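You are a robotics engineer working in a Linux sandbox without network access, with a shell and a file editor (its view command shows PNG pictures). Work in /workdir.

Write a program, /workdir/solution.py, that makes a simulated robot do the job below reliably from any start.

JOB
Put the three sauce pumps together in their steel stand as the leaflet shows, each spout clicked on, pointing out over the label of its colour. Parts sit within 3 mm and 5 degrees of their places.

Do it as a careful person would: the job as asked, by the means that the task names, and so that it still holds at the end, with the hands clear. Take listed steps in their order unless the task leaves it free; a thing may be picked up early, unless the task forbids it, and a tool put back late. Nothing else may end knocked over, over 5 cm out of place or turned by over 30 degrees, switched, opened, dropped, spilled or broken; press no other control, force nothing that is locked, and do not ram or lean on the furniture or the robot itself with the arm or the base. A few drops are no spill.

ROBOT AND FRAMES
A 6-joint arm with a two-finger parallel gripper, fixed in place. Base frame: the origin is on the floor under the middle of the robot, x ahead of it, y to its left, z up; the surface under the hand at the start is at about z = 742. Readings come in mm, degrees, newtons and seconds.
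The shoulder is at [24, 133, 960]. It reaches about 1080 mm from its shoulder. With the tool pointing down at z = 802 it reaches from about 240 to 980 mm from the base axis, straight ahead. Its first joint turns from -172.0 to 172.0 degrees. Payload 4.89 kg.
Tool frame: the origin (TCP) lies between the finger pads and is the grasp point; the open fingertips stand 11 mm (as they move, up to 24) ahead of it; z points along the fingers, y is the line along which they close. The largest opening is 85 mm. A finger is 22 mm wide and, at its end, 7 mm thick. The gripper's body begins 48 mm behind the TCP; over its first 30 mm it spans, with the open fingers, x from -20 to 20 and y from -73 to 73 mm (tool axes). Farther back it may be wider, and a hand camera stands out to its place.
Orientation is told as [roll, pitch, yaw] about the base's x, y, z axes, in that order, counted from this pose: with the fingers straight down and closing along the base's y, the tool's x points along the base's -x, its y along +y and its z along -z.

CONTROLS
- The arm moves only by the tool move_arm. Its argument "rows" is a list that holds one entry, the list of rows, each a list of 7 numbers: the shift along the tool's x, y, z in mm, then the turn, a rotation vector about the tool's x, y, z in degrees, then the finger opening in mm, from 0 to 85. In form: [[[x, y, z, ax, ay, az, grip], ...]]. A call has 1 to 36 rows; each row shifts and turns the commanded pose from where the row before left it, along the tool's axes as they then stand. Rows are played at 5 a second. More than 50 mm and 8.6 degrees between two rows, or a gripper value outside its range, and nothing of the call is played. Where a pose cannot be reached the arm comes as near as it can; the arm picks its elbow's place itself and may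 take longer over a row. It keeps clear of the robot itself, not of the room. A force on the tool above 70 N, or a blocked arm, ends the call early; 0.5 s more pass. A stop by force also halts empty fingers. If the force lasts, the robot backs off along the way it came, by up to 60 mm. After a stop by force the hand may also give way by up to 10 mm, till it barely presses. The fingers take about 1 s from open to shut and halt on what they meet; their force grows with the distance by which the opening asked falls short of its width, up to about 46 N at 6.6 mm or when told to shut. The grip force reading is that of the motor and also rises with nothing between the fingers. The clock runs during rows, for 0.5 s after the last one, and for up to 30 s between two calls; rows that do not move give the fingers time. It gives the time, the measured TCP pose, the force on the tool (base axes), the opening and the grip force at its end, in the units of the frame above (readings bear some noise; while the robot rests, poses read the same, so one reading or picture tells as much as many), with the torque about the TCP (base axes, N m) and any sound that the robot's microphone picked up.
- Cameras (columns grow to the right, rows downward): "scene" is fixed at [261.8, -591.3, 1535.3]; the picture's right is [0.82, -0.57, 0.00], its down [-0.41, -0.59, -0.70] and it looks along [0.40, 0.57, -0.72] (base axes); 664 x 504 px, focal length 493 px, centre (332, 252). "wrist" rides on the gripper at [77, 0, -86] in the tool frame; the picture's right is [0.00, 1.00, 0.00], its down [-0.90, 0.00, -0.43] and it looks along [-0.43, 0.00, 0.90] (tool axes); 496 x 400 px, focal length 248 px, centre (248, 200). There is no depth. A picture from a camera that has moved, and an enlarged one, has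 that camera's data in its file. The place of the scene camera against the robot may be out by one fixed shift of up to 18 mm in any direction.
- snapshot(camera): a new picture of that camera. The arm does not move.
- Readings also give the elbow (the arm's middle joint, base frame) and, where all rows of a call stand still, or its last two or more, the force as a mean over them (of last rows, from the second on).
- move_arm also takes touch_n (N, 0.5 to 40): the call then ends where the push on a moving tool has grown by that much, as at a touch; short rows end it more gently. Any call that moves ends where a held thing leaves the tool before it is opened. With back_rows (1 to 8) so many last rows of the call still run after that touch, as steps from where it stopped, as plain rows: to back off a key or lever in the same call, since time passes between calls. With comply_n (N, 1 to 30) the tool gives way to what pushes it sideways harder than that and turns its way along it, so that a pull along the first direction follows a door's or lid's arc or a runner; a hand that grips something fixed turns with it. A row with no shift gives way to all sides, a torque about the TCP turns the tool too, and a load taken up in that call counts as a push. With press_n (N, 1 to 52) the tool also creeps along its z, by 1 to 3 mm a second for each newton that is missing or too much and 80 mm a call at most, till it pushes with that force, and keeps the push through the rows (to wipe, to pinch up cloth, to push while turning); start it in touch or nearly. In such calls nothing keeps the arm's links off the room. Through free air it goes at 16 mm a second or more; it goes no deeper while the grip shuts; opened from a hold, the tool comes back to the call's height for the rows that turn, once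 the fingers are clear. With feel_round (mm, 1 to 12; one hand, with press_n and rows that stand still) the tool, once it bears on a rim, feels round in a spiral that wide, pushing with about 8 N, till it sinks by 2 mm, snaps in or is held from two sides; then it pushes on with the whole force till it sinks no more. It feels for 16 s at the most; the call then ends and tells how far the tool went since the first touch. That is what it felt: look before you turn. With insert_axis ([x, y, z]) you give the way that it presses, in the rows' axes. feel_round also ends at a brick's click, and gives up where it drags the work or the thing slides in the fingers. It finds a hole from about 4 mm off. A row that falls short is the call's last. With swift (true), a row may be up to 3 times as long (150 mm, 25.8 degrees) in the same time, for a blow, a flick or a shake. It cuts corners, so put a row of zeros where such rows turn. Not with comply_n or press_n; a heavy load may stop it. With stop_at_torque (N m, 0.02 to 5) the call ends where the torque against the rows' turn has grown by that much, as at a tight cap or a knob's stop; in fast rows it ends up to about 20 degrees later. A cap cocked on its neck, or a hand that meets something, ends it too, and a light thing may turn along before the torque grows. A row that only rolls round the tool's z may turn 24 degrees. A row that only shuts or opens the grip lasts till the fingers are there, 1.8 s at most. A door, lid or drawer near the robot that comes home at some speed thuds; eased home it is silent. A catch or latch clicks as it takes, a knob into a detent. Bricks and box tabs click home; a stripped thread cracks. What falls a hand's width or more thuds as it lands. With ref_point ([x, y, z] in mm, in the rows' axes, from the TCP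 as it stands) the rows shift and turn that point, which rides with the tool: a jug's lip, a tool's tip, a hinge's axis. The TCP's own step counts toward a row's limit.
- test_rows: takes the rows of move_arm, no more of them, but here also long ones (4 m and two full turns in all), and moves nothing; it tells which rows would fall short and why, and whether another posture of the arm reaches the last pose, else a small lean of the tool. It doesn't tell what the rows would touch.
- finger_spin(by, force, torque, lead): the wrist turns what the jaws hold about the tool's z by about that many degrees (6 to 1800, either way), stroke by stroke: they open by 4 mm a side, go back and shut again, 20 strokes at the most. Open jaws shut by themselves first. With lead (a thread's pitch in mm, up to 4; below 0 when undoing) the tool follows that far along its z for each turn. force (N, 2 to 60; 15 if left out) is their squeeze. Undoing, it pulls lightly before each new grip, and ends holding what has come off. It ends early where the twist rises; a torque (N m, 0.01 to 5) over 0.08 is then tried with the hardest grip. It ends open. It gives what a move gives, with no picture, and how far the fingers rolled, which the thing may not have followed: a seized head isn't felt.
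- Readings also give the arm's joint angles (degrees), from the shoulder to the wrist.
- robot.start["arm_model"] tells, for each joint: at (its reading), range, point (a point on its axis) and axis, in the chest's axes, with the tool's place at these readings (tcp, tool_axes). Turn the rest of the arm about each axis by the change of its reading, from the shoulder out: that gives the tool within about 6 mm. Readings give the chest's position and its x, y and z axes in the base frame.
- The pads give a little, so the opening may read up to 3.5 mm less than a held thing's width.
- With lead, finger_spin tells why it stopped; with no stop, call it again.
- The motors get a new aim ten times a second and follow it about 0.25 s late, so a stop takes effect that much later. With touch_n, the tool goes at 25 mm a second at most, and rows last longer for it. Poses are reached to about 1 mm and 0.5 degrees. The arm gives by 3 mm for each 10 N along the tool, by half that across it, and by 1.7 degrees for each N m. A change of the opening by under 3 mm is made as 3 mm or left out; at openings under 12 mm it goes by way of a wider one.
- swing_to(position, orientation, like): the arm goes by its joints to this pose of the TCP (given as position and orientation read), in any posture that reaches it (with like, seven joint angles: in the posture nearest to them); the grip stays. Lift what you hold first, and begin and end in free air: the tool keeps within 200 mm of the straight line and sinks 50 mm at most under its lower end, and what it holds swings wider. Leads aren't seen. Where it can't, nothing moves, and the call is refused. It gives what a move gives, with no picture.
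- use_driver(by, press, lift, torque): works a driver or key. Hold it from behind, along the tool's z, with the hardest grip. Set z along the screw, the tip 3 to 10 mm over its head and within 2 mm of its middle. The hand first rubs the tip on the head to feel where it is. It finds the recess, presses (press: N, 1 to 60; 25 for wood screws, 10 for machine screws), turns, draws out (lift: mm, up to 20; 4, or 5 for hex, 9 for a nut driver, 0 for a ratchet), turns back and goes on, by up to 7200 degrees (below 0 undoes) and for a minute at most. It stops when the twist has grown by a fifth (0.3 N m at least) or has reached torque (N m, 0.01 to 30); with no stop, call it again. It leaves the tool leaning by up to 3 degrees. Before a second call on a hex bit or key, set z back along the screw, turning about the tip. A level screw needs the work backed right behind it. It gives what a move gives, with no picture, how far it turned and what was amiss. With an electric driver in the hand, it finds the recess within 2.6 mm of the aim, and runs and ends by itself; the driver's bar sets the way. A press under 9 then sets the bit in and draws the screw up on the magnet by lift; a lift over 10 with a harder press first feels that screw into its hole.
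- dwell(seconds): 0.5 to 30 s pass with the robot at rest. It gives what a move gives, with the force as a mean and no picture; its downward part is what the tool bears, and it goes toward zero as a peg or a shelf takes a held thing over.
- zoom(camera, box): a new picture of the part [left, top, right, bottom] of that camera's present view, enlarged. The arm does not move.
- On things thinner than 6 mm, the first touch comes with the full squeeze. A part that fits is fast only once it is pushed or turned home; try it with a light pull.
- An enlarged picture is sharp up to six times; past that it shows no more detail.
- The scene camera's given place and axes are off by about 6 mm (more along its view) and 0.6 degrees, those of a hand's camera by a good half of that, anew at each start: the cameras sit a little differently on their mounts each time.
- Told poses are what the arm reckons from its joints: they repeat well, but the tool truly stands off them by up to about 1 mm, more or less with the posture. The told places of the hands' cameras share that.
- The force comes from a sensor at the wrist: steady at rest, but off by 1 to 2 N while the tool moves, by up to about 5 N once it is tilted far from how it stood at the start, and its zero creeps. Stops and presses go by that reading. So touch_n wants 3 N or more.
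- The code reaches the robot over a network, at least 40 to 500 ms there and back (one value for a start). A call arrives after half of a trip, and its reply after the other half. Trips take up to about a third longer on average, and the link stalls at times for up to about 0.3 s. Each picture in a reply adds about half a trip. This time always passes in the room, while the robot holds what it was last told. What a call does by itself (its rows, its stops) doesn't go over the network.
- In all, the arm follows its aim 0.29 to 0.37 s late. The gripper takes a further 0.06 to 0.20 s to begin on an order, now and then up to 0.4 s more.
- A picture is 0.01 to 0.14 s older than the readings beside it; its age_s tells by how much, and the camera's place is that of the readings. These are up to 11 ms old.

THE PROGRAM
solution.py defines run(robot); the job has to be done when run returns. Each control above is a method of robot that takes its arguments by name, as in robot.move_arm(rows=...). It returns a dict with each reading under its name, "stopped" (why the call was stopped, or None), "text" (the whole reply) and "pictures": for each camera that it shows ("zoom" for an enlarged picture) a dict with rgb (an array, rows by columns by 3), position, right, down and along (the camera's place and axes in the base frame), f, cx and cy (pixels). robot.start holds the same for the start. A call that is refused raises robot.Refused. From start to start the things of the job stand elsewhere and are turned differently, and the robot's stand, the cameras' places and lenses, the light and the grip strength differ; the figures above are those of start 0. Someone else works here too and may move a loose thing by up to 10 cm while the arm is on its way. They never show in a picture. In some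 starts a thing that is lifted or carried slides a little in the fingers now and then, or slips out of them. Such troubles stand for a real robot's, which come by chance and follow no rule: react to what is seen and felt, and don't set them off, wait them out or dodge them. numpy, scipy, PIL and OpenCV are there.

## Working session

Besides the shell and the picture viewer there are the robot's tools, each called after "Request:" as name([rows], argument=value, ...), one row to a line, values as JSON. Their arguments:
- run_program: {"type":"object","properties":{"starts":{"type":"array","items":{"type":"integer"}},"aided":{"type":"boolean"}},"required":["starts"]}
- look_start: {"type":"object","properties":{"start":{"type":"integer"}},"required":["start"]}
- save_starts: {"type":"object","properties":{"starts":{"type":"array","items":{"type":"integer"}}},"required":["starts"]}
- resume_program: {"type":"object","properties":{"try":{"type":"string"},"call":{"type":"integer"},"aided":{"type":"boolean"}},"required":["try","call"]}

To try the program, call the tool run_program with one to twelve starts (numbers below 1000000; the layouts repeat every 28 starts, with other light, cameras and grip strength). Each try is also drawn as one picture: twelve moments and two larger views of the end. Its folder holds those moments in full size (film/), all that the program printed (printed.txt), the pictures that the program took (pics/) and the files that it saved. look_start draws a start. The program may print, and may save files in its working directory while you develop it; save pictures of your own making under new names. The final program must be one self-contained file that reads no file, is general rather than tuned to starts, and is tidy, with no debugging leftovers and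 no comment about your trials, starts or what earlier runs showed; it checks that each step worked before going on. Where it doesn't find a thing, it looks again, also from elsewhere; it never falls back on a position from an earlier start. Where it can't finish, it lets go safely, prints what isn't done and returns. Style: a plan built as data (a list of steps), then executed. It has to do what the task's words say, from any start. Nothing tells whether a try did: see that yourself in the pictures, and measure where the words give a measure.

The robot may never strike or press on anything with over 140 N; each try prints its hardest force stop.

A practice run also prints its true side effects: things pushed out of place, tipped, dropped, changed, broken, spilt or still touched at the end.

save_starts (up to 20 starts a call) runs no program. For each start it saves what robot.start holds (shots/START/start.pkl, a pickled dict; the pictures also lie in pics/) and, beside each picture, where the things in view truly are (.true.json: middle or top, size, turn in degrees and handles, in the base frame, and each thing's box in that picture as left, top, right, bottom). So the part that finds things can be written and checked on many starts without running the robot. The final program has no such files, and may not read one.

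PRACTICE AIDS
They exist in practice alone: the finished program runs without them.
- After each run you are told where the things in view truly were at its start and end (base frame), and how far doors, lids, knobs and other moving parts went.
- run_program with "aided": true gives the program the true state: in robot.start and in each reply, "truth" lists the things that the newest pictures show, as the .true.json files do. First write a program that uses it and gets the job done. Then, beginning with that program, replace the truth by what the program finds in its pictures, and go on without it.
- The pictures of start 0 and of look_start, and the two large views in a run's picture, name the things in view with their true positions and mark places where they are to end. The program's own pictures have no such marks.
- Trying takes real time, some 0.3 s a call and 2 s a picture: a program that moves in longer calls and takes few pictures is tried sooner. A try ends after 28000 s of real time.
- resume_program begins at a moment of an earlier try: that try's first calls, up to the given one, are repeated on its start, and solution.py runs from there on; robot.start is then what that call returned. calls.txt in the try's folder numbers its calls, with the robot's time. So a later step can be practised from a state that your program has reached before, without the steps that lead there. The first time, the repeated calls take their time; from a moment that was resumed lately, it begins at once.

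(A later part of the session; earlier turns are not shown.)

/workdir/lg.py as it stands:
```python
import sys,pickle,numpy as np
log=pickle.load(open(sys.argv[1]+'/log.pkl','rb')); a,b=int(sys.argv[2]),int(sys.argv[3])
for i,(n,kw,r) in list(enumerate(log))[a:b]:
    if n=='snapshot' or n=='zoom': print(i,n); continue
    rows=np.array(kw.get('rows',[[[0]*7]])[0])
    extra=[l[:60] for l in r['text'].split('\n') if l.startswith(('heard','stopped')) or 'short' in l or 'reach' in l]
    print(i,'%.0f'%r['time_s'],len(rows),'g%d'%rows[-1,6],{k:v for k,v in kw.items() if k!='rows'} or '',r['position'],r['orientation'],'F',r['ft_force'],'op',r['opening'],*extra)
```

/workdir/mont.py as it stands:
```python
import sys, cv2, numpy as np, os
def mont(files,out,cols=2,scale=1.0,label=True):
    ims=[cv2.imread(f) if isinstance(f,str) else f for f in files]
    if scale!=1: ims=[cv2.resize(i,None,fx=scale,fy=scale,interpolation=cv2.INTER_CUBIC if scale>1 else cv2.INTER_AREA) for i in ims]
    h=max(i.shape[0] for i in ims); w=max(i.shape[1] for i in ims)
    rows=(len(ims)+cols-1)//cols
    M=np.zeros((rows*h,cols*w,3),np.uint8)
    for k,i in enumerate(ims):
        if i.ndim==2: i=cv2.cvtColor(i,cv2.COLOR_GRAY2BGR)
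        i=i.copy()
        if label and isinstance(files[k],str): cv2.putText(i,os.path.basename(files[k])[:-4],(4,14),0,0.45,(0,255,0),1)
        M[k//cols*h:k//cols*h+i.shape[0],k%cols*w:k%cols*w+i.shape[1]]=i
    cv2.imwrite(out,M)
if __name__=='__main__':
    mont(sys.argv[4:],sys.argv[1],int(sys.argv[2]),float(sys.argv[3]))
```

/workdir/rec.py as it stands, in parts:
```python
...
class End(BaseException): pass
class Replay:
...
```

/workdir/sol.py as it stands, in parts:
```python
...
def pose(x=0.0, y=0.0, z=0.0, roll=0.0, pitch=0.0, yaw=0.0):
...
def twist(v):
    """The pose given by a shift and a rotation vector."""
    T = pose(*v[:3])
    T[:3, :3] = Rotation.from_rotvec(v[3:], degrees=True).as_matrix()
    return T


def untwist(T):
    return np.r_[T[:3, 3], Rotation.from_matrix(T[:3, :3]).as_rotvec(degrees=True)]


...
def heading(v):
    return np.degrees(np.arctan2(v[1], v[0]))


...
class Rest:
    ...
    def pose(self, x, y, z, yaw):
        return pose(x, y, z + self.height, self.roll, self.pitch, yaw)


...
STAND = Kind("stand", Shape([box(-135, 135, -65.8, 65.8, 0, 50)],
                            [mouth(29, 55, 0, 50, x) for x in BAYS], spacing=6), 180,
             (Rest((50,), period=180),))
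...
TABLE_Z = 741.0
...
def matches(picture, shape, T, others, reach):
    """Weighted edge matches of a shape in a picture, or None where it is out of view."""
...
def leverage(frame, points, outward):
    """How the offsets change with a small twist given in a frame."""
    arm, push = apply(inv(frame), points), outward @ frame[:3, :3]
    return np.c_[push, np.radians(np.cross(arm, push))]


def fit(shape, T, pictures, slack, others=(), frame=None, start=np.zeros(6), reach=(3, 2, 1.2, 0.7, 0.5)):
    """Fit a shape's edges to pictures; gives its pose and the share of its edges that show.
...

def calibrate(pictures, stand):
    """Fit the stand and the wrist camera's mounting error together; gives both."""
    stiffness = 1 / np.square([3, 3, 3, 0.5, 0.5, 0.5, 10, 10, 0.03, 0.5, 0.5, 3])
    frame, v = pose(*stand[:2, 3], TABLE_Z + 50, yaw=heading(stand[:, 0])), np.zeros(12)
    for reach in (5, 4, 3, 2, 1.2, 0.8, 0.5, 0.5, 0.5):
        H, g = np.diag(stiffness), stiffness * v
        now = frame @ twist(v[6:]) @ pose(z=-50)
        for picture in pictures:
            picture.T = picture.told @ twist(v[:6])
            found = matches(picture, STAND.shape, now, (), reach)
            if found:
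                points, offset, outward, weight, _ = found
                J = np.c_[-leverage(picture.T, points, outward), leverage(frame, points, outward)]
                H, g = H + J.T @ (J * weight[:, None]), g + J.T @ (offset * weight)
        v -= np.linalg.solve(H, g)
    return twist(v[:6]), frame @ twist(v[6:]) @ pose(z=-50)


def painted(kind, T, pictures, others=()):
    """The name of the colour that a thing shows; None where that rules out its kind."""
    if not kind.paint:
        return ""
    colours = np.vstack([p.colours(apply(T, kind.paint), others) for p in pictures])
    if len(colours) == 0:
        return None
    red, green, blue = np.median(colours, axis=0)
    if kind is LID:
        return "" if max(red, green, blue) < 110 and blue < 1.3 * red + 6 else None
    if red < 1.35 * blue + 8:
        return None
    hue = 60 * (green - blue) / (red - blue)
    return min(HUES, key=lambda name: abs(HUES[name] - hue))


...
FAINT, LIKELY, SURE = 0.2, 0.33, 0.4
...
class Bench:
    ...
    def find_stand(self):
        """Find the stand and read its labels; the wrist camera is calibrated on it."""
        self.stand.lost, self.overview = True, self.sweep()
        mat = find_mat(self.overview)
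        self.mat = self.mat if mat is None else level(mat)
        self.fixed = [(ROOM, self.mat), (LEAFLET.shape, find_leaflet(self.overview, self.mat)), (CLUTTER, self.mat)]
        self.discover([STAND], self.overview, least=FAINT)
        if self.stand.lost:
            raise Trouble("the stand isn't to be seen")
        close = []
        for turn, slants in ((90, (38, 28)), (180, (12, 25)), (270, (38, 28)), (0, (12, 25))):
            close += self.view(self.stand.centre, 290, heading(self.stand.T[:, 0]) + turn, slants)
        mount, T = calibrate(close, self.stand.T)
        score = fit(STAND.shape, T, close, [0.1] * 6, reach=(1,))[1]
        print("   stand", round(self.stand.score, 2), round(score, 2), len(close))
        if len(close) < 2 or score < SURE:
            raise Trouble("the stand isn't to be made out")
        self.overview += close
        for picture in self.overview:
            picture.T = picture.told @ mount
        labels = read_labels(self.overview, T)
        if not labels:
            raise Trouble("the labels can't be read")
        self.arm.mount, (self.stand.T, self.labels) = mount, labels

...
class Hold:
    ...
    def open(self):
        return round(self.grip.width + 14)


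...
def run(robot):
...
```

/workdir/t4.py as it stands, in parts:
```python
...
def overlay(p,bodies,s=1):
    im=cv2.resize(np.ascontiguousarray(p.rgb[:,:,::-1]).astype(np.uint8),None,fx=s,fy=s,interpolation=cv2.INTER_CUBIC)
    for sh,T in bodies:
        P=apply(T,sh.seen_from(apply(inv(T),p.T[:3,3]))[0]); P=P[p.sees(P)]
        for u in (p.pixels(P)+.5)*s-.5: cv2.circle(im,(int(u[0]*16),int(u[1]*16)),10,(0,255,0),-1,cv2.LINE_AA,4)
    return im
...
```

Request:
run_program(starts=[1,3,4,5,6,7,8,9], aided=true)

```text
start 1: the program ran to its end; ended at 298 s after 151 calls; force stops 0; side effects: none; picture: runs/017_start1/film.png
truly, at the start (base frame, mm): sauce pump stand middle [598.0, -248.0, 766.0], turned -90.0 degrees; sauce pot middle [654.0, 167.0, 786.0], turned 70.0 degrees; pump lid middle [572.0, -64.0, 755.0], turned -89.0 degrees; pump barrel middle [375.0, -397.0, 794.0], turned -138.0 degrees; pump plunger middle [625.0, -513.0, 798.0], turned -110.0 degrees; sauce pot middle [742.0, -37.0, 786.0], turned -39.0 degrees; pump lid middle [611.0, 27.0, 755.0], turned -88.0 degrees; pump barrel middle [883.0, -544.0, 794.0], turned 113.0 degrees; pump plunger middle [683.0, -535.0, 798.0], turned -110.0 degrees; sauce pot middle [889.0, 194.0, 785.0], turned 91.0 degrees; pump lid middle [428.0, -23.0, 753.0], turned 3.0 degrees; pump barrel middle [443.0, -202.0, 794.0], turned 131.0 degrees; pump plunger middle [741.0, -556.0, 798.0], turned -110.0 degrees; red spout middle [396.0, -293.0, 754.0], turned 102.0 degrees; yellow spout middle [502.0, -510.0, 754.0], turned 134.0 degrees; brown spout middle [735.0, -269.0, 755.0], turned -136.0 degrees
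truly, at the end (base frame, mm): sauce pump stand middle [598.0, -248.0, 766.0], turned -90.0 degrees; sauce pot middle [597.0, -248.0, 794.0], turned 90.0 degrees; pump lid middle [572.0, -64.0, 755.0], turned -89.0 degrees; pump barrel middle [375.0, -397.0, 794.0], turned -138.0 degrees; pump plunger middle [625.0, -513.0, 798.0], turned -110.0 degrees; sauce pot middle [599.0, -334.0, 794.0], turned -90.0 degrees; pump lid middle [549.0, 229.0, 753.0], turned -90.0 degrees; pump barrel middle [883.0, -544.0, 794.0], turned 113.0 degrees; pump plunger middle [683.0, -535.0, 798.0], turned -110.0 degrees; sauce pot middle [597.0, -161.0, 794.0], turned 90.0 degrees; pump lid middle [428.0, -23.0, 753.0], turned 3.0 degrees; pump barrel middle [443.0, -202.0, 794.0], turned 131.0 degrees; pump plunger middle [741.0, -556.0, 798.0], turned -110.0 degrees; red spout middle [396.0, -293.0, 754.0], turned 102.0 degrees; yellow spout middle [502.0, -510.0, 754.0], turned 134.0 degrees; brown spout middle [735.0, -269.0, 755.0], turned -136.0 degrees
TROUBLE the lid can't be lined up  [ 576. -162.  898.]
TROUBLE the lid can't be lined up  [ 575. -162.  898.]
TROUBLE the lid can't be lined up  [ 576. -162.  899.]
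TROUBLE the lid can't be lined up  [ 576. -163.  898.]

start 3: the program ran to its end; ended at 297 s after 153 calls; force stops 0; side effects: none; picture: runs/017_start3/film.png
truly, at the start (base frame, mm): sauce pump stand middle [499.0, -23.0, 766.0], turned -87.0 degrees; sauce pot middle [764.0, 57.0, 786.0], turned 175.0 degrees; pump lid middle [625.0, 219.0, 755.0], turned 12.0 degrees; pump barrel middle [817.0, -383.0, 796.0], turned -53.0 degrees; pump plunger middle [670.0, -314.0, 798.0], turned -86.0 degrees; sauce pot middle [744.0, 203.0, 786.0], turned -106.0 degrees; pump lid middle [478.0, 308.0, 754.0], turned -13.0 degrees; pump barrel middle [566.0, -203.0, 796.0], turned -94.0 degrees; pump plunger middle [732.0, -309.0, 798.0], turned -86.0 degrees; sauce pot middle [885.0, 237.0, 785.0], turned 176.0 degrees; pump lid middle [685.0, 385.0, 755.0], turned -168.0 degrees; pump barrel middle [695.0, 44.0, 796.0], turned -94.0 degrees; pump plunger middle [793.0, -305.0, 798.0], turned -86.0 degrees; red spout middle [570.0, -281.0, 755.0], turned -67.0 degrees; yellow spout middle [397.0, -345.0, 754.0], turned -115.0 degrees; brown spout middle [688.0, -66.0, 755.0], turned 122.0 degrees
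truly, at the end (base frame, mm): sauce pump stand middle [499.0, -23.0, 766.0], turned -87.0 degrees; sauce pot middle [503.0, -109.0, 794.0], turned -87.0 degrees; pump lid middle [625.0, 219.0, 755.0], turned 12.0 degrees; pump barrel middle [817.0, -383.0, 796.0], turned -53.0 degrees; pump plunger middle [670.0, -314.0, 798.0], turned -86.0 degrees; sauce pot middle [495.0, 63.0, 794.0], turned -88.0 degrees; pump lid middle [338.0, 386.0, 753.0], turned -60.0 degrees; pump barrel middle [566.0, -203.0, 796.0], turned -94.0 degrees; pump plunger middle [732.0, -309.0, 798.0], turned -86.0 degrees; sauce pot middle [498.0, -24.0, 794.0], turned 93.0 degrees; pump lid middle [685.0, 385.0, 755.0], turned -168.0 degrees; pump barrel middle [695.0, 44.0, 796.0], turned -94.0 degrees; pump plunger middle [793.0, -305.0, 798.0], turned -86.0 degrees; red spout middle [570.0, -281.0, 755.0], turned -67.0 degrees; yellow spout middle [397.0, -345.0, 754.0], turned -115.0 degrees; brown spout middle [688.0, -66.0, 755.0], turned 122.0 degrees
TROUBLE the lid can't be lined up  [470.  62. 899.]
TROUBLE the lid can't be lined up  [471.  62. 898.]
TROUBLE the lid can't be lined up  [471.  63. 898.]
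TROUBLE the lid can't be lined up  [472.  62. 898.]

start 4: the program ran to its end; ended at 329 s after 187 calls; force stops 0; side effects: none; picture: runs/017_start4/film.png
truly, at the start (base frame, mm): sauce pump stand middle [608.0, -99.0, 766.0], turned -82.0 degrees; sauce pot middle [779.0, -50.0, 786.0], turned 137.0 degrees; pump lid middle [745.0, 167.0, 755.0], turned 157.0 degrees; pump barrel middle [721.0, -298.0, 800.0], turned -93.0 degrees; pump plunger middle [718.0, -360.0, 798.0], turned -93.0 degrees; sauce pot middle [695.0, 377.0, 786.0], turned -16.0 degrees; pump lid middle [399.0, 20.0, 753.0], turned -37.0 degrees; pump barrel middle [951.0, -422.0, 794.0], turned 112.0 degrees; pump plunger middle [780.0, -363.0, 798.0], turned -93.0 degrees; sauce pot middle [978.0, 202.0, 785.0], turned 157.0 degrees; pump lid middle [585.0, 337.0, 755.0], turned 174.0 degrees; pump barrel middle [851.0, -463.0, 796.0], turned -11.0 degrees; pump plunger middle [842.0, -365.0, 798.0], turned -93.0 degrees; red spout middle [607.0, -312.0, 755.0], turned 165.0 degrees; yellow spout middle [524.0, -408.0, 754.0], turned -84.0 degrees; brown spout middle [739.0, -173.0, 755.0], turned -23.0 degrees
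truly, at the end (base frame, mm): sauce pump stand middle [608.0, -99.0, 766.0], turned -82.0 degrees; sauce pot middle [608.0, -99.0, 794.0], turned 98.0 degrees; pump lid middle [745.0, 167.0, 755.0], turned 157.0 degrees; pump barrel middle [721.0, -298.0, 800.0], turned -93.0 degrees; pump plunger middle [718.0, -360.0, 798.0], turned -93.0 degrees; sauce pot middle [596.0, -14.0, 794.0], turned -82.0 degrees; pump lid middle [389.0, 336.0, 753.0], turned -60.0 degrees; pump barrel middle [951.0, -422.0, 794.0], turned 112.0 degrees; pump plunger middle [780.0, -363.0, 798.0], turned -93.0 degrees; sauce pot middle [621.0, -184.0, 794.0], turned 98.0 degrees; pump lid middle [585.0, 337.0, 755.0], turned 174.0 degrees; pump barrel middle [851.0, -463.0, 796.0], turned -11.0 degrees; pump plunger middle [842.0, -365.0, 798.0], turned -93.0 degrees; red spout middle [607.0, -312.0, 755.0], turned 165.0 degrees; yellow spout middle [524.0, -408.0, 754.0], turned -84.0 degrees; brown spout middle [739.0, -173.0, 755.0], turned -23.0 degrees
MOVED pot 0.08
TROUBLE the lid can't be lined up  [572. -17. 900.]
TROUBLE the lid can't be lined up  [573. -17. 899.]
TROUBLE the lid can't be lined up  [572. -17. 899.]
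TROUBLE the lid can't be lined up  [573. -17. 899.]

start 5: the program ran to its end; ended at 342 s after 153 calls; force stops 0; side effects: none; picture: runs/017_start5/film.png
truly, at the start (base frame, mm): sauce pump stand middle [565.0, 0.0, 766.0], turned -90.0 degrees; sauce pot middle [714.0, 171.0, 786.0], turned 94.0 degrees; pump lid middle [408.0, 134.0, 753.0], turned -161.0 degrees; pump barrel middle [441.0, 9.0, 794.0], turned 119.0 degrees; pump plunger middle [616.0, -295.0, 798.0], turned -87.0 degrees; sauce pot middle [753.0, 275.0, 786.0], turned 85.0 degrees; pump lid middle [465.0, 260.0, 755.0], turned -68.0 degrees; pump barrel middle [700.0, 21.0, 796.0], turned -48.0 degrees; pump plunger middle [678.0, -291.0, 798.0], turned -87.0 degrees; sauce pot middle [911.0, 372.0, 785.0], turned -144.0 degrees; pump lid middle [640.0, 428.0, 755.0], turned -72.0 degrees; pump barrel middle [678.0, -128.0, 796.0], turned 69.0 degrees; pump plunger middle [740.0, -288.0, 798.0], turned -87.0 degrees; red spout middle [508.0, -215.0, 755.0], turned -65.0 degrees; yellow spout middle [487.0, -300.0, 755.0], turned -86.0 degrees; brown spout middle [384.0, -106.0, 754.0], turned 173.0 degrees
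truly, at the end (base frame, mm): sauce pump stand middle [565.0, 0.0, 766.0], turned -90.0 degrees; sauce pot middle [564.0, 86.0, 794.0], turned 90.0 degrees; pump lid middle [408.0, 134.0, 753.0], turned -161.0 degrees; pump barrel middle [441.0, 9.0, 794.0], turned 119.0 degrees; pump plunger middle [616.0, -295.0, 798.0], turned -87.0 degrees; sauce pot middle [565.0, 0.0, 794.0], turned 90.0 degrees; pump lid middle [438.0, 434.0, 755.0], turned -59.0 degrees; pump barrel middle [700.0, 21.0, 796.0], turned -48.0 degrees; pump plunger middle [678.0, -291.0, 798.0], turned -87.0 degrees; sauce pot middle [565.0, -86.0, 794.0], turned -90.0 degrees; pump lid middle [640.0, 428.0, 755.0], turned -72.0 degrees; pump barrel middle [678.0, -128.0, 796.0], turned 69.0 degrees; pump plunger middle [740.0, -288.0, 798.0], turned -87.0 degrees; red spout middle [508.0, -215.0, 755.0], turned -65.0 degrees; yellow spout middle [487.0, -300.0, 755.0], turned -86.0 degrees; brown spout middle [384.0, -106.0, 754.0], turned 173.0 degrees
TROUBLE the lid can't be lined up  [542.  86. 899.]
TROUBLE the lid can't be lined up  [543.  85. 899.]
TROUBLE the lid can't be lined up  [543.  85. 900.]
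TROUBLE the lid can't be lined up  [544.  86. 898.]

start 6: the program ran to its end; ended at 113 s after 42 calls; force stops 0; side effects: none; picture: runs/017_start6/film.png
truly, at the start (base frame, mm): sauce pump stand middle [539.0, 32.0, 766.0], turned 157.0 degrees; sauce pot middle [744.0, 199.0, 786.0], turned -173.0 degrees; pump lid middle [582.0, 234.0, 755.0], turned -114.0 degrees; pump barrel middle [847.0, 143.0, 796.0], turned 10.0 degrees; pump plunger middle [684.0, -267.0, 798.0], turned -85.0 degrees; sauce pot middle [906.0, 342.0, 786.0], turned -78.0 degrees; pump lid middle [756.0, 351.0, 755.0], turned -87.0 degrees; pump barrel middle [954.0, -202.0, 794.0], turned -8.0 degrees; pump plunger middle [745.0, -261.0, 798.0], turned -85.0 degrees; sauce pot middle [741.0, 473.0, 786.0], turned -157.0 degrees; pump lid middle [624.0, 422.0, 755.0], turned -3.0 degrees; pump barrel middle [738.0, -109.0, 796.0], turned 170.0 degrees; pump plunger middle [807.0, -255.0, 798.0], turned -85.0 degrees; red spout middle [482.0, -194.0, 754.0], turned 21.0 degrees; yellow spout middle [574.0, -159.0, 755.0], turned -58.0 degrees; brown spout middle [750.0, 45.0, 755.0], turned -154.0 degrees
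truly, at the end (base frame, mm): sauce pump stand middle [539.0, 32.0, 766.0], turned 157.0 degrees; sauce pot middle [744.0, 199.0, 786.0], turned -173.0 degrees; pump lid middle [582.0, 234.0, 755.0], turned -114.0 degrees; pump barrel middle [847.0, 143.0, 796.0], turned 10.0 degrees; pump plunger middle [684.0, -267.0, 798.0], turned -85.0 degrees; sauce pot middle [906.0, 342.0, 786.0], turned -78.0 degrees; pump lid middle [756.0, 351.0, 755.0], turned -87.0 degrees; pump barrel middle [954.0, -202.0, 794.0], turned -8.0 degrees; pump plunger middle [745.0, -261.0, 798.0], turned -85.0 degrees; sauce pot middle [829.0, 561.0, 768.0], turned 170.0 degrees; pump lid middle [624.0, 422.0, 755.0], turned -3.0 degrees; pump barrel middle [738.0, -109.0, 796.0], turned 170.0 degrees; pump plunger middle [807.0, -255.0, 798.0], turned -85.0 degrees; red spout middle [482.0, -194.0, 754.0], turned 21.0 degrees; yellow spout middle [574.0, -159.0, 755.0], turned -58.0 degrees; brown spout middle [750.0, 45.0, 755.0], turned -154.0 degrees
TROUBLE the pot slipped out of the fingers stopped in row 6: the held thing left the tool; th [707. 348. 958.]
TROUBLE there is no way to grip the pot  [695. 233. 960.]
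TROUBLE there is no way to grip the pot  [ 694.  216. 1027.]
TROUBLE there is no way to grip the pot  [ 692.  198. 1096.]

start 7: the program ran to its end; ended at 177 s after 101 calls; force stops 0; side effects: none; picture: runs/017_start7/film.png
truly, at the start (base frame, mm): sauce pump stand middle [630.0, 42.0, 766.0], turned -87.0 degrees; sauce pot middle [884.0, 295.0, 786.0], turned -174.0 degrees; pump lid middle [564.0, 271.0, 755.0], turned -19.0 degrees; pump barrel middle [910.0, -401.0, 794.0], turned -164.0 degrees; pump plunger middle [688.0, -313.0, 798.0], turned -81.0 degrees; sauce pot middle [728.0, 282.0, 786.0], turned 128.0 degrees; pump lid middle [808.0, 430.0, 755.0], turned -47.0 degrees; pump barrel middle [791.0, -15.0, 796.0], turned -142.0 degrees; pump plunger middle [750.0, -304.0, 798.0], turned -81.0 degrees; sauce pot middle [667.0, 518.0, 785.0], turned -93.0 degrees; pump lid middle [560.0, 396.0, 755.0], turned -105.0 degrees; pump barrel middle [837.0, -81.0, 796.0], turned 99.0 degrees; pump plunger middle [811.0, -294.0, 798.0], turned -81.0 degrees; red spout middle [541.0, -162.0, 754.0], turned 24.0 degrees; yellow spout middle [737.0, -130.0, 755.0], turned 180.0 degrees; brown spout middle [561.0, -294.0, 755.0], turned -53.0 degrees
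truly, at the end (base frame, mm): sauce pump stand middle [630.0, 42.0, 766.0], turned -87.0 degrees; sauce pot middle [884.0, 295.0, 786.0], turned -174.0 degrees; pump lid middle [564.0, 271.0, 755.0], turned -19.0 degrees; pump barrel middle [910.0, -401.0, 794.0], turned -164.0 degrees; pump plunger middle [688.0, -313.0, 798.0], turned -81.0 degrees; sauce pot middle [728.0, 282.0, 786.0], turned 128.0 degrees; pump lid middle [808.0, 430.0, 755.0], turned -47.0 degrees; pump barrel middle [791.0, -15.0, 796.0], turned -142.0 degrees; pump plunger middle [750.0, -304.0, 798.0], turned -81.0 degrees; sauce pot middle [667.0, 518.0, 785.0], turned -93.0 degrees; pump lid middle [560.0, 396.0, 755.0], turned -105.0 degrees; pump barrel middle [837.0, -81.0, 796.0], turned 99.0 degrees; pump plunger middle [811.0, -294.0, 798.0], turned -81.0 degrees; red spout middle [541.0, -162.0, 754.0], turned 24.0 degrees; yellow spout middle [737.0, -130.0, 755.0], turned 180.0 degrees; brown spout middle [561.0, -294.0, 755.0], turned -53.0 degrees
TROUBLE the stand isn't to be made out  [623.  38. 948.]
TROUBLE the stand isn't to be made out  [624.  37. 949.]
TROUBLE the stand isn't to be made out  [623.  38. 948.]
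TROUBLE the stand isn't to be made out  [623.  38. 947.]

start 8: the program ran to its end; ended at 294 s after 153 calls; force stops 0; side effects: none; picture: runs/017_start8/film.png
truly, at the start (base frame, mm): sauce pump stand middle [730.0, -51.0, 766.0], turned -93.0 degrees; sauce pot middle [874.0, 90.0, 786.0], turned -12.0 degrees; pump lid middle [528.0, 116.0, 753.0], turned -84.0 degrees; pump barrel middle [689.0, -230.0, 796.0], turned 62.0 degrees; pump plunger middle [763.0, -326.0, 798.0], turned -90.0 degrees; sauce pot middle [958.0, 292.0, 786.0], turned 98.0 degrees; pump lid middle [696.0, 263.0, 755.0], turned -94.0 degrees; pump barrel middle [864.0, -143.0, 796.0], turned 170.0 degrees; pump plunger middle [825.0, -326.0, 798.0], turned -90.0 degrees; sauce pot middle [875.0, 439.0, 785.0], turned -98.0 degrees; pump lid middle [631.0, 355.0, 755.0], turned -90.0 degrees; pump barrel middle [999.0, -332.0, 794.0], turned 0.0 degrees; pump plunger middle [887.0, -326.0, 798.0], turned -90.0 degrees; red spout middle [512.0, -216.0, 754.0], turned 4.0 degrees; yellow spout middle [554.0, -366.0, 754.0], turned -91.0 degrees; brown spout middle [601.0, -66.0, 754.0], turned 138.0 degrees
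truly, at the end (base frame, mm): sauce pump stand middle [730.0, -51.0, 766.0], turned -93.0 degrees; sauce pot middle [734.0, 35.0, 794.0], turned -93.0 degrees; pump lid middle [439.0, 422.0, 753.0], turned -60.0 degrees; pump barrel middle [689.0, -230.0, 796.0], turned 62.0 degrees; pump plunger middle [763.0, -326.0, 798.0], turned -90.0 degrees; sauce pot middle [725.0, -137.0, 794.0], turned 87.0 degrees; pump lid middle [696.0, 263.0, 755.0], turned -94.0 degrees; pump barrel middle [864.0, -143.0, 796.0], turned 170.0 degrees; pump plunger middle [825.0, -326.0, 798.0], turned -90.0 degrees; sauce pot middle [730.0, -51.0, 794.0], turned -93.0 degrees; pump lid middle [631.0, 355.0, 755.0], turned -90.0 degrees; pump barrel middle [999.0, -332.0, 794.0], turned 0.0 degrees; pump plunger middle [887.0, -326.0, 798.0], turned -90.0 degrees; red spout middle [512.0, -216.0, 754.0], turned 4.0 degrees; yellow spout middle [554.0, -366.0, 754.0], turned -91.0 degrees; brown spout middle [601.0, -66.0, 754.0], turned 138.0 degrees
TROUBLE the lid can't be lined up  [713.  35. 900.]
TROUBLE the lid can't be lined up  [712.  36. 898.]
TROUBLE the lid can't be lined up  [712.  36. 899.]
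TROUBLE the lid can't be lined up  [712.  35. 898.]

start 9: the program ran to its end; ended at 636 s after 323 calls; force stops 0; side effects: none; picture: runs/017_start9/film.png
truly, at the start (base frame, mm): sauce pump stand middle [411.0, -434.0, 766.0], turned 31.0 degrees; sauce pot middle [718.0, -403.0, 786.0], turned -98.0 degrees; pump lid middle [597.0, -316.0, 755.0], turned -150.0 degrees; pump barrel middle [486.0, -601.0, 796.0], turned 89.0 degrees; pump plunger middle [291.0, -717.0, 798.0], turned -125.0 degrees; sauce pot middle [799.0, -307.0, 786.0], turned 38.0 degrees; pump lid middle [687.0, -221.0, 755.0], turned -77.0 degrees; pump barrel middle [531.0, -530.0, 796.0], turned -140.0 degrees; pump plunger middle [342.0, -753.0, 798.0], turned -125.0 degrees; sauce pot middle [886.0, -219.0, 786.0], turned -56.0 degrees; pump lid middle [800.0, -135.0, 755.0], turned -110.0 degrees; pump barrel middle [539.0, -651.0, 796.0], turned -53.0 degrees; pump plunger middle [393.0, -789.0, 798.0], turned -125.0 degrees; red spout middle [104.0, -588.0, 754.0], turned 145.0 degrees; yellow spout middle [208.0, -623.0, 755.0], turned 2.0 degrees; brown spout middle [204.0, -508.0, 754.0], turned -126.0 degrees
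truly, at the end (base frame, mm): sauce pump stand middle [411.0, -434.0, 766.0], turned 31.0 degrees; sauce pot middle [337.0, -478.0, 794.0], turned -149.0 degrees; pump lid middle [411.0, -435.0, 846.0], turned 31.0 degrees; pump barrel middle [349.0, -498.0, 819.0], turned 78.0 degrees; pump plunger middle [421.0, -455.0, 866.0], turned -104.0 degrees; sauce pot middle [485.0, -390.0, 794.0], turned 30.0 degrees; pump lid middle [337.0, -478.0, 846.0], turned 31.0 degrees; pump barrel middle [422.0, -455.0, 819.0], turned -139.0 degrees; pump plunger middle [349.0, -498.0, 866.0], turned -134.0 degrees; sauce pot middle [411.0, -435.0, 794.0], turned -149.0 degrees; pump lid middle [485.0, -389.0, 846.0], turned 31.0 degrees; pump barrel middle [496.0, -408.0, 819.0], turned -53.0 degrees; pump plunger middle [496.0, -408.0, 866.0], turned -104.0 degrees; red spout middle [360.0, -517.0, 922.0], turned 31.0 degrees; yellow spout middle [433.0, -474.0, 922.0], turned 31.0 degrees; brown spout middle [204.0, -508.0, 754.0], turned -126.0 degrees
NOT SITTING lid 0.71 [ 0.6 -1.4  3.4 -1.   0.6  0.1]
GONE brown spout 0.0
MOVED brown spout 0.0
```

```bash
cd /workdir; sed -n 20,40p runs/017_start1/out.txt | cut -c1-200; echo; head -8 runs/017_start7/out.txt | cut -c1-200; echo; tail -22 runs/017_start9/out.txt | cut -c1-200; grep -h "stand 0\.[0-9]* 0" runs/017_*/out.txt; python lg.py runs/017_start6 26 42
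```

```text
   hand 0.71 [-0.4 -0.3 -0.1  0.  -0.3 -0. ]
   support stand 0.52 [ 0.1 -0.   0. ]; off 1.4
   lower 0.2 [-0.3  0.   1.2] [0.6 0.9]
   sits 0.9 [ 0.8 -0.4  0.1  0.1 -0.1 -0.1]
   look lid 0.74 [-0.1  0.5  0.1 -0.1 -0.2  0.3]
   lid [612.  27. 755.] lean 0 
   round 0.7 [-0.  -0.2  0.1 -0.  -0.  -0.1]   grip 38.1 [ 0.1 -0.1 -0.  -0.2  0.  -0.1] [-0.3 -0.4  0.4]
   hand 0.73 [ 0.2 -0.2 -0.6 -0.  -0.2 -0. ]
   support stand 0.75 [-0.   0.4  0. ];   support pot 0.81 [0.1 0.  0. ]; off 44.0
   hand 0.75 [ 0.  -0.2  0.3 -0.1  0.3 -0. ]
   support stand 0.75 [ 0.2  0.1 -0. ];   support pot 0.81 [ 0.   0.1 -0. ]; off 44.0
   hand 0.75 [ 0.3 -0.   0.1  0.1 -0.  -0. ]
   support stand 0.74 [ 0.2 -0.2 -0.1];   support pot 0.81 [-0.  0. -0.]; off 43.9
   hand 0.75 [-0.3 -0.1  0.  -0.   0.   0. ]
   support stand 0.73 [-0.1  0.1 -0. ];   support pot 0.82 [ 0.  0. -0.]; off 42.8
TROUBLE the lid can't be lined up  [ 576. -162.  898.]
   look lid 0.82 [-0.3 -0.4  0.1 -0.3 -0.  -1.4]
   lid [550. 229. 754.] lean 0 
   round 0.66 [ 0.3  0.1  0.  -0.1 -0.1  0. ]   grip 38.1 [ 0.3 -0.1  0.7  0.1  0.1  0.1] [ 0.2 -0.3  1.7]
   hand 0.75 [-0.1 -0.6  0.   0.1  0.1 -0.2]
   support stand 0.79 [-0.1  0.   0. ];   support pot 0.78 [-0.1  0.  -0. ]; off 44.4

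   stand 0.41 0.35 4
TROUBLE the stand isn't to be made out  [623.  38. 948.]
   stand 0.39 0.35 4
TROUBLE the stand isn't to be made out  [624.  37. 949.]
   stand 0.36 0.34 4
TROUBLE the stand isn't to be made out  [623.  38. 948.]
   stand 0.4 0.35 4
TROUBLE the stand isn't to be made out  [623.  38. 947.]

   round 0.83 [ 0.2 -0.6 -0.  -0.2 -0.  -0. ]   grip 32.0 [ 0.2  0.3  0.1 -0.2  0.1 -0.1] [0.  0.2 0.4]
   hand 0.77 [-0.3  1.4 -0.1  0.3 -0.5  0.8]
   support stand 0.75 [-0.2  0.1  0. ];   support plunger 0.71 [-0.2  0.3  0. ]; off 2.9
   lower 1.7 [0.1 0.5 0.8] [-0.8 -0.3]
   push 1.4 [-0.4  0.4  9.5] 
   touch [-0.4 -0.3 -0.4 -0.1  0.2 -0.1] [0.3 0.7 1.2] 
   press [-0.8 -0.7  1.3] [-2.1  6.2 50.1] heard: snap
   sits 0.81 [-1.7 -0.9  1.2  0.3  0.2  0.3]
   look brown spout 0.0 [ 0.9 -0.7 -0.1 -0.2  0.1  2.1]
MOVED brown spout 0.0
   look brown spout 0.77 [ 0.5 -0.6 -0.1 -0.1  0.  -0. ]
   brown spout [ 203. -507.  755.] lean 0 
   round 0.0 [-0.3  0.  -0.2 -0.4 -0.   0.3]TROUBLE the brown spout isn't between the fingers  [ 221. -521.  770.]
   look brown spout 0.78 [ 0.   0.1 -0.1 -0.1  0.1  0.1]
   brown spout [ 203. -507.  755.] lean 0 
   round 0.0 [ 0.   0.1 -0.3 -0.5 -0.1  0.4]TROUBLE the brown spout isn't between the fingers  [ 221. -520.  770.]
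   look brown spout 0.58 [-0.6  0.5 -0.1 -0.3 -0.   3.7]
   brown spout [ 241. -511.  755.] lean 0 
   round 0.0 [ 0.6 -0.2 -0.2 -0.4 -0.1  0.7]TROUBLE the brown spout isn't between the fingers  [ 220. -521.  770.]
   look brown spout 0.77 [ 0.3  0.1 -0.1 -0.1  0.  -0.2]
   brown spout [ 203. -507.  755.] lean 0 
   round 0.0 [-0.2 -0.  -0.3 -0.4  0.   0.4]TROUBLE the brown spout isn't between the fingers  [ 221. -521.  770.]
   stand 0.41 0.78 4
   stand 0.29 0.71 4
   stand 0.64 0.79 4
   stand 0.63 0.79 4
   stand 0.71 0.78 4
   stand 0.41 0.35 4
   stand 0.39 0.35 4
   stand 0.36 0.34 4
   stand 0.4 0.35 4
   stand 0.27 0.81 4
   stand 0.38 0.78 4
26 80 36 g72  [731.1, 449.8, 897.9] [0.0, 1.0, 97.7] F [0.1, 0.4, -0.1] op 72.4
27 82 4 g72  [742.4, 473.1, 895.2] [0.2, 0.3, 112.8] F [0.0, 0.8, 0.9] op 72.4
28 snapshot
29 84 3 g72  [739.9, 472.5, 891.1] [-0.2, -0.1, 113.2] F [0.5, 0.6, 0.7] op 72.4
30 88 9 g72 {'touch_n': 6} [740.4, 473.7, 824.9] [0.5, -0.1, 112.7] F [0.3, 1.0, 0.9] op 72.4
31 snapshot
32 90 1 g53  [740.4, 473.8, 825.2] [0.5, 0.0, 112.8] F [0.6, 0.8, 1.1] op 57.6
33 93 7 g53 {'touch_n': 15} [740.1, 473.8, 859.7] [0.5, -0.1, 112.8] F [0.3, 1.1, -0.9] op 57.6
34 95 18 g53  [706.8, 348.3, 957.8] [0.1, -0.3, 100.8] F [0.5, 0.7, 0.5] op 52.4 heard: thud stopped in row 6: the held thing left the tool; the commande
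35 96 1 g53  [706.9, 348.4, 958.0] [0.1, -0.3, 100.8] F [-0.1, 0.7, -0.1] op 52.4
36 100 16 g53  [645.5, 332.1, 983.4] [-0.2, 0.3, 14.1] F [0.1, 0.6, 0.8] op 52.4
37 snapshot
38 105 16 g53  [695.1, 233.4, 960.0] [0.4, -14.5, 84.1] F [0.4, 1.4, 1.3] op 52.4
39 snapshot
40 108 7 g53  [693.8, 216.0, 1027.2] [0.4, -14.5, 84.1] F [1.0, 0.8, -0.2] op 52.4
41 111 7 g53  [692.5, 198.2, 1095.5] [0.4, -14.5, 84.1] F [0.6, 1.1, -0.4] op 52.4
```

View /workdir/runs/017_start6/film.png

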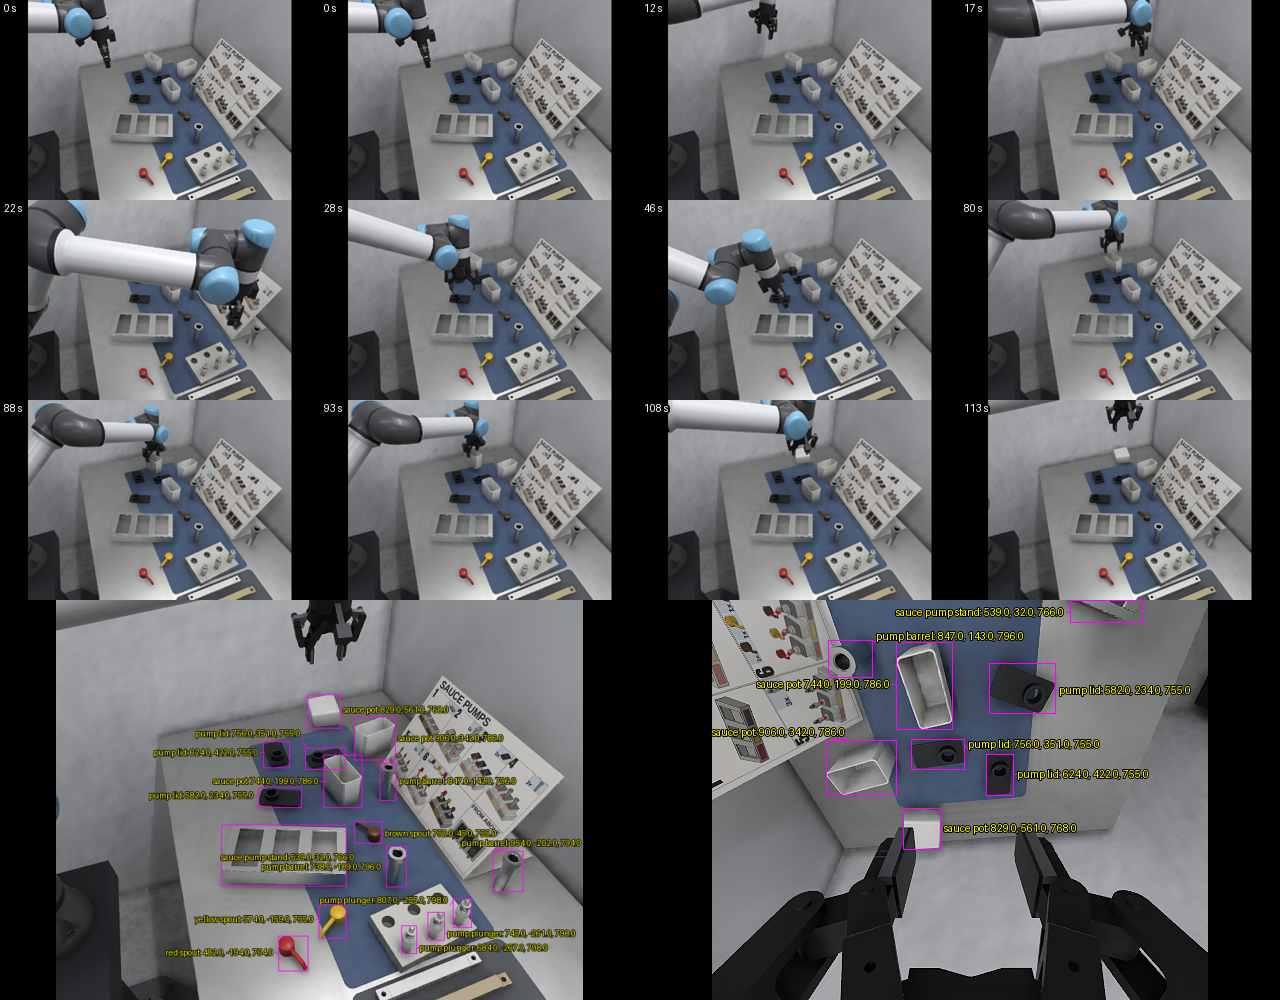

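```bash
cd /workdir; cat > t9.py <<'E'
import sys,sol
from sol import *
from rec import *
from t4 import overlay
from mont import mont
orig=sol.calibrate
def cal(p,T):
    m,S=orig(p,T); print(untwist(m),untwist(T),untwist(S),[round(x.noise,2) for x in p])
    mont([overlay(x,[(STAND.shape,S)],2) for x in p],'tmp/a.png',2); raise End()
sol.calibrate=cal
try: sol.run(Replay(sys.argv[1]))
except End: pass
E
python t9.py runs/017_start7
```

```text
[ 1.99 -0.59 -1.14 -0.32 -0.08 -0.32] [622.71  43.03 741.34  -0.03   0.7   92.4 ] [625.05  43.38 741.     0.01  -0.3   92.64] [1.01, 1.01, 1.12, 1.04]
```

View /workdir/tmp/a.png

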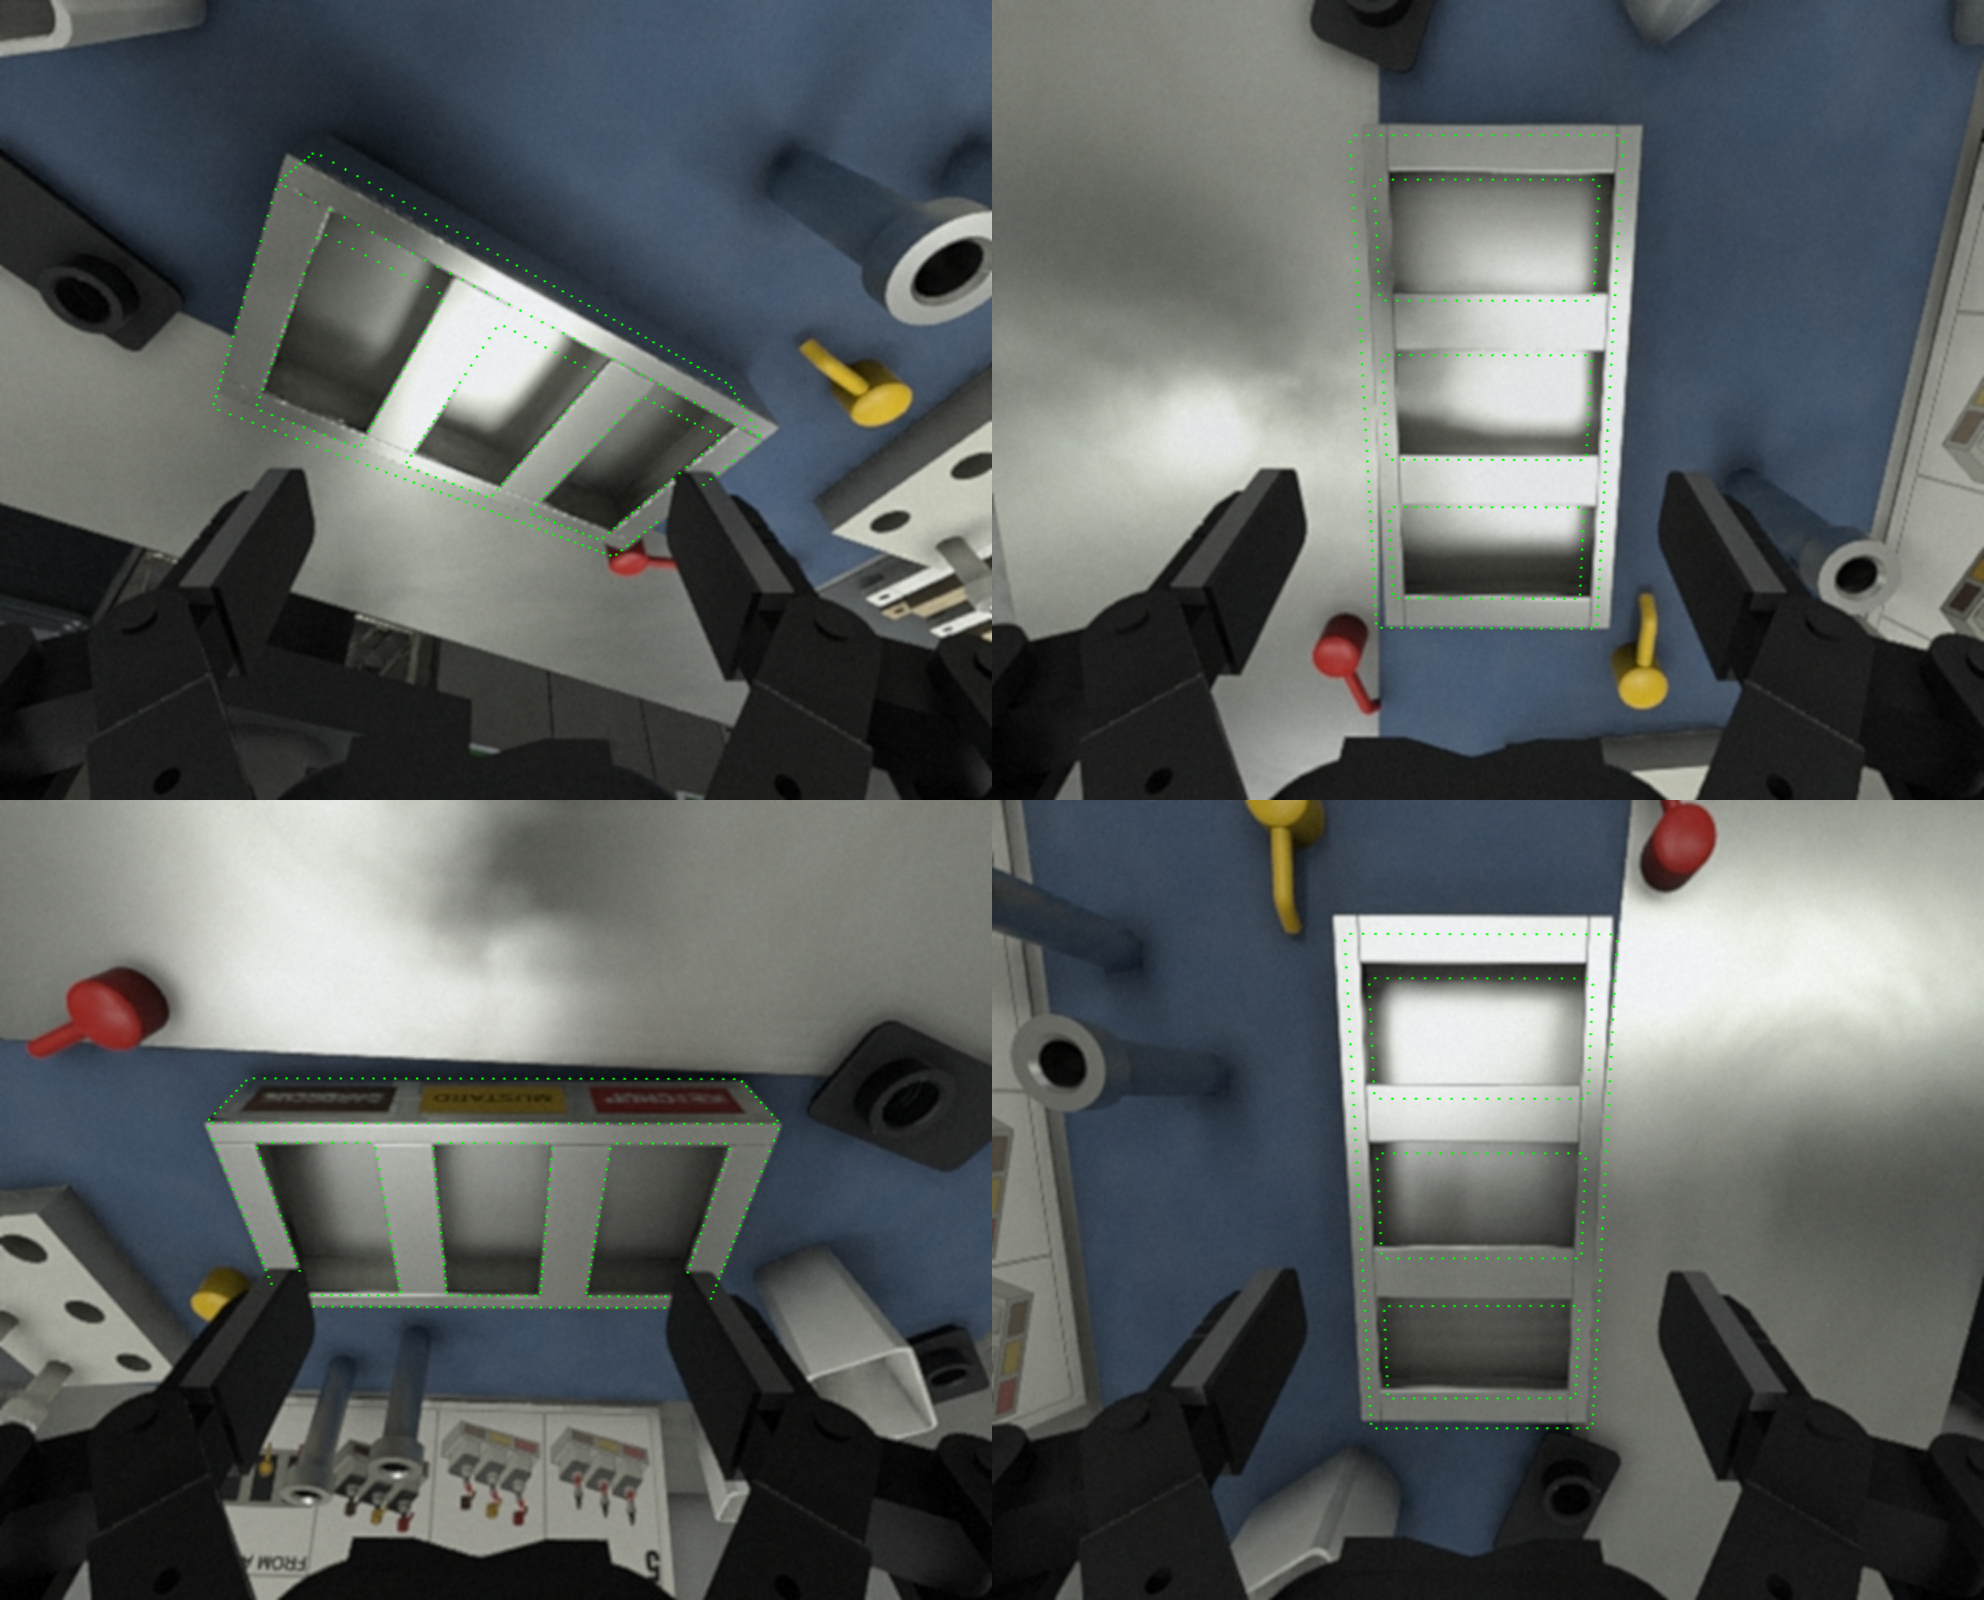

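```bash
cd /workdir; cat > ed.py <<'E'
def sub(f,pairs):
    s=open('/workdir/src/'+f).read()
    for a,b in pairs:
        assert s.count(a)==1,(f,a,s.count(a))
        s=s.replace(a,b)
    open('/workdir/src/'+f,'w').write(s)
def cut(f,a,b,new):
    s=open('/workdir/src/'+f).read()
    i=s.index(a); j=s.index(b,i) if b else len(s)
    open('/workdir/src/'+f,'w').write(s[:i]+new+s[j:])
E
python - <<'E'
from ed import *
cut('c_vision.py','def calibrate(','def painted(','''def calibrate(pictures, stand):
    """Fit the stand and the wrist camera's mounting error together; gives both, and the fit's score."""
    stiffness = 1 / np.square([5, 5, 6, 0.5, 0.5, 0.5, 10, 10, 0.03, 0.5, 0.5, 3])
    frame = pose(*stand[:2, 3], TABLE_Z + 50, yaw=heading(stand[:, 0]))

    def refine(v, reaches):
        for reach in reaches:
            H, g, support = np.diag(stiffness), stiffness * v, [np.zeros(10)]
            now = frame @ twist(v[6:]) @ pose(z=-50)
            for picture in pictures:
                picture.T = picture.told @ twist(v[:6])
                found = matches(picture, STAND.shape, now, (), reach)
                if found:
                    points, offset, outward, weight, shown = found
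                    J = np.c_[-leverage(picture.T, points, outward), leverage(frame, points, outward)]
                    H, g = H + J.T @ (J * weight[:, None]), g + J.T @ (offset * weight)
                    support.append(shown)
            v = v - np.linalg.solve(H, g)
        return v, np.concatenate(support).mean()

    rough = [refine(np.r_[shift, np.zeros(9)], (8, 6, 4, 3, 2))
             for shift in itertools.product((0, -8, 8), repeat=3)]
    v, score = refine(max(rough, key=lambda r: r[1])[0], (2, 1.2, 0.8, 0.5, 0.5, 0.5))
    return twist(v[:6]), frame @ twist(v[6:]) @ pose(z=-50), score


''')
sub('e_bench.py',[('''        mount, T = calibrate(close, self.stand.T)
        score = fit(STAND.shape, T, close, [0.1] * 6, reach=(1,))[1]
        print("   stand", round(self.stand.score, 2), round(score, 2), len(close))
        if len(close) < 2 or score < SURE:''','''        mount, T, score = calibrate(close, self.stand.T)
        print("   stand", round(self.stand.score, 2), round(score, 2), len(close), np.round(untwist(mount), 1))
        if len(close) < 2 or score < 0.5:''')])
E
sh build.sh; cat > t9.py <<'E'
import sys,sol,time
from sol import *
from rec import *
np.set_printoptions(suppress=True,precision=2,linewidth=180)
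orig=sol.calibrate
def cal(p,T):
    t=time.time(); m,S,sc=orig(p,T); print(r,untwist(m),S[:3,3],round(heading(S[:,0]),1),round(sc,2),round(time.time()-t,1),[x['centre'] for x in R.start['truth'] if 'stand' in x['name']]); raise End()
sol.calibrate=cal
for r in sys.argv[1:]:
  R=Replay(r)
  try: sol.run(R)
  except End: pass
E
python t9.py runs/017_start{7,1,3,4} & python t9.py runs/017_start{5,6,8,9}; wait
```

```text
runs/017_start7 [ 1.47  3.95  2.79 -0.28 -0.3  -0.23] [619.55  41.45 741.  ] 92.4 0.5 1.8 [[630.0, 42.0, 766.0]]
runs/017_start1 [ 0.85 -0.01  2.67  0.11  0.2   0.21] [ 599.44 -248.24  741.  ] 90.6 0.78 1.8 [[598.0, -248.0, 766.0]]
runs/017_start3 [-1.1   2.67 -8.75  0.33  0.13  0.18] [498.7  -22.53 741.  ] 92.8 0.72 1.8 [[499.0, -23.0, 766.0]]
runs/017_start4 [-0.06  2.64 -1.66  0.15  0.02  0.14] [606.81 -98.9  741.  ] 98.3 0.79 2.0 [[608.0, -99.0, 766.0]]
runs/017_start5 [-2.6  -0.11 -1.31  0.18  0.09  0.18] [565.33   0.28 741.  ] 89.9 0.79 2.0 [[565.0, 0.0, 766.0]]
runs/017_start6 [-2.99  2.45 -0.72  0.06 -0.03  0.14] [538.12  31.68 741.  ] 157.0 0.77 1.6 [[539.0, 32.0, 766.0]]
runs/017_start8 [-1.22  1.13  7.32  0.07 -0.36 -0.01] [730.48 -51.34 741.  ] 87.4 0.8 1.7 [[730.0, -51.0, 766.0]]
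runs/017_start9 [-1.83 -1.11 -6.21  0.1  -0.    0.08] [ 410.72 -433.25  741.  ] 30.7 0.78 1.9 [[411.0, -434.0, 766.0]]
```

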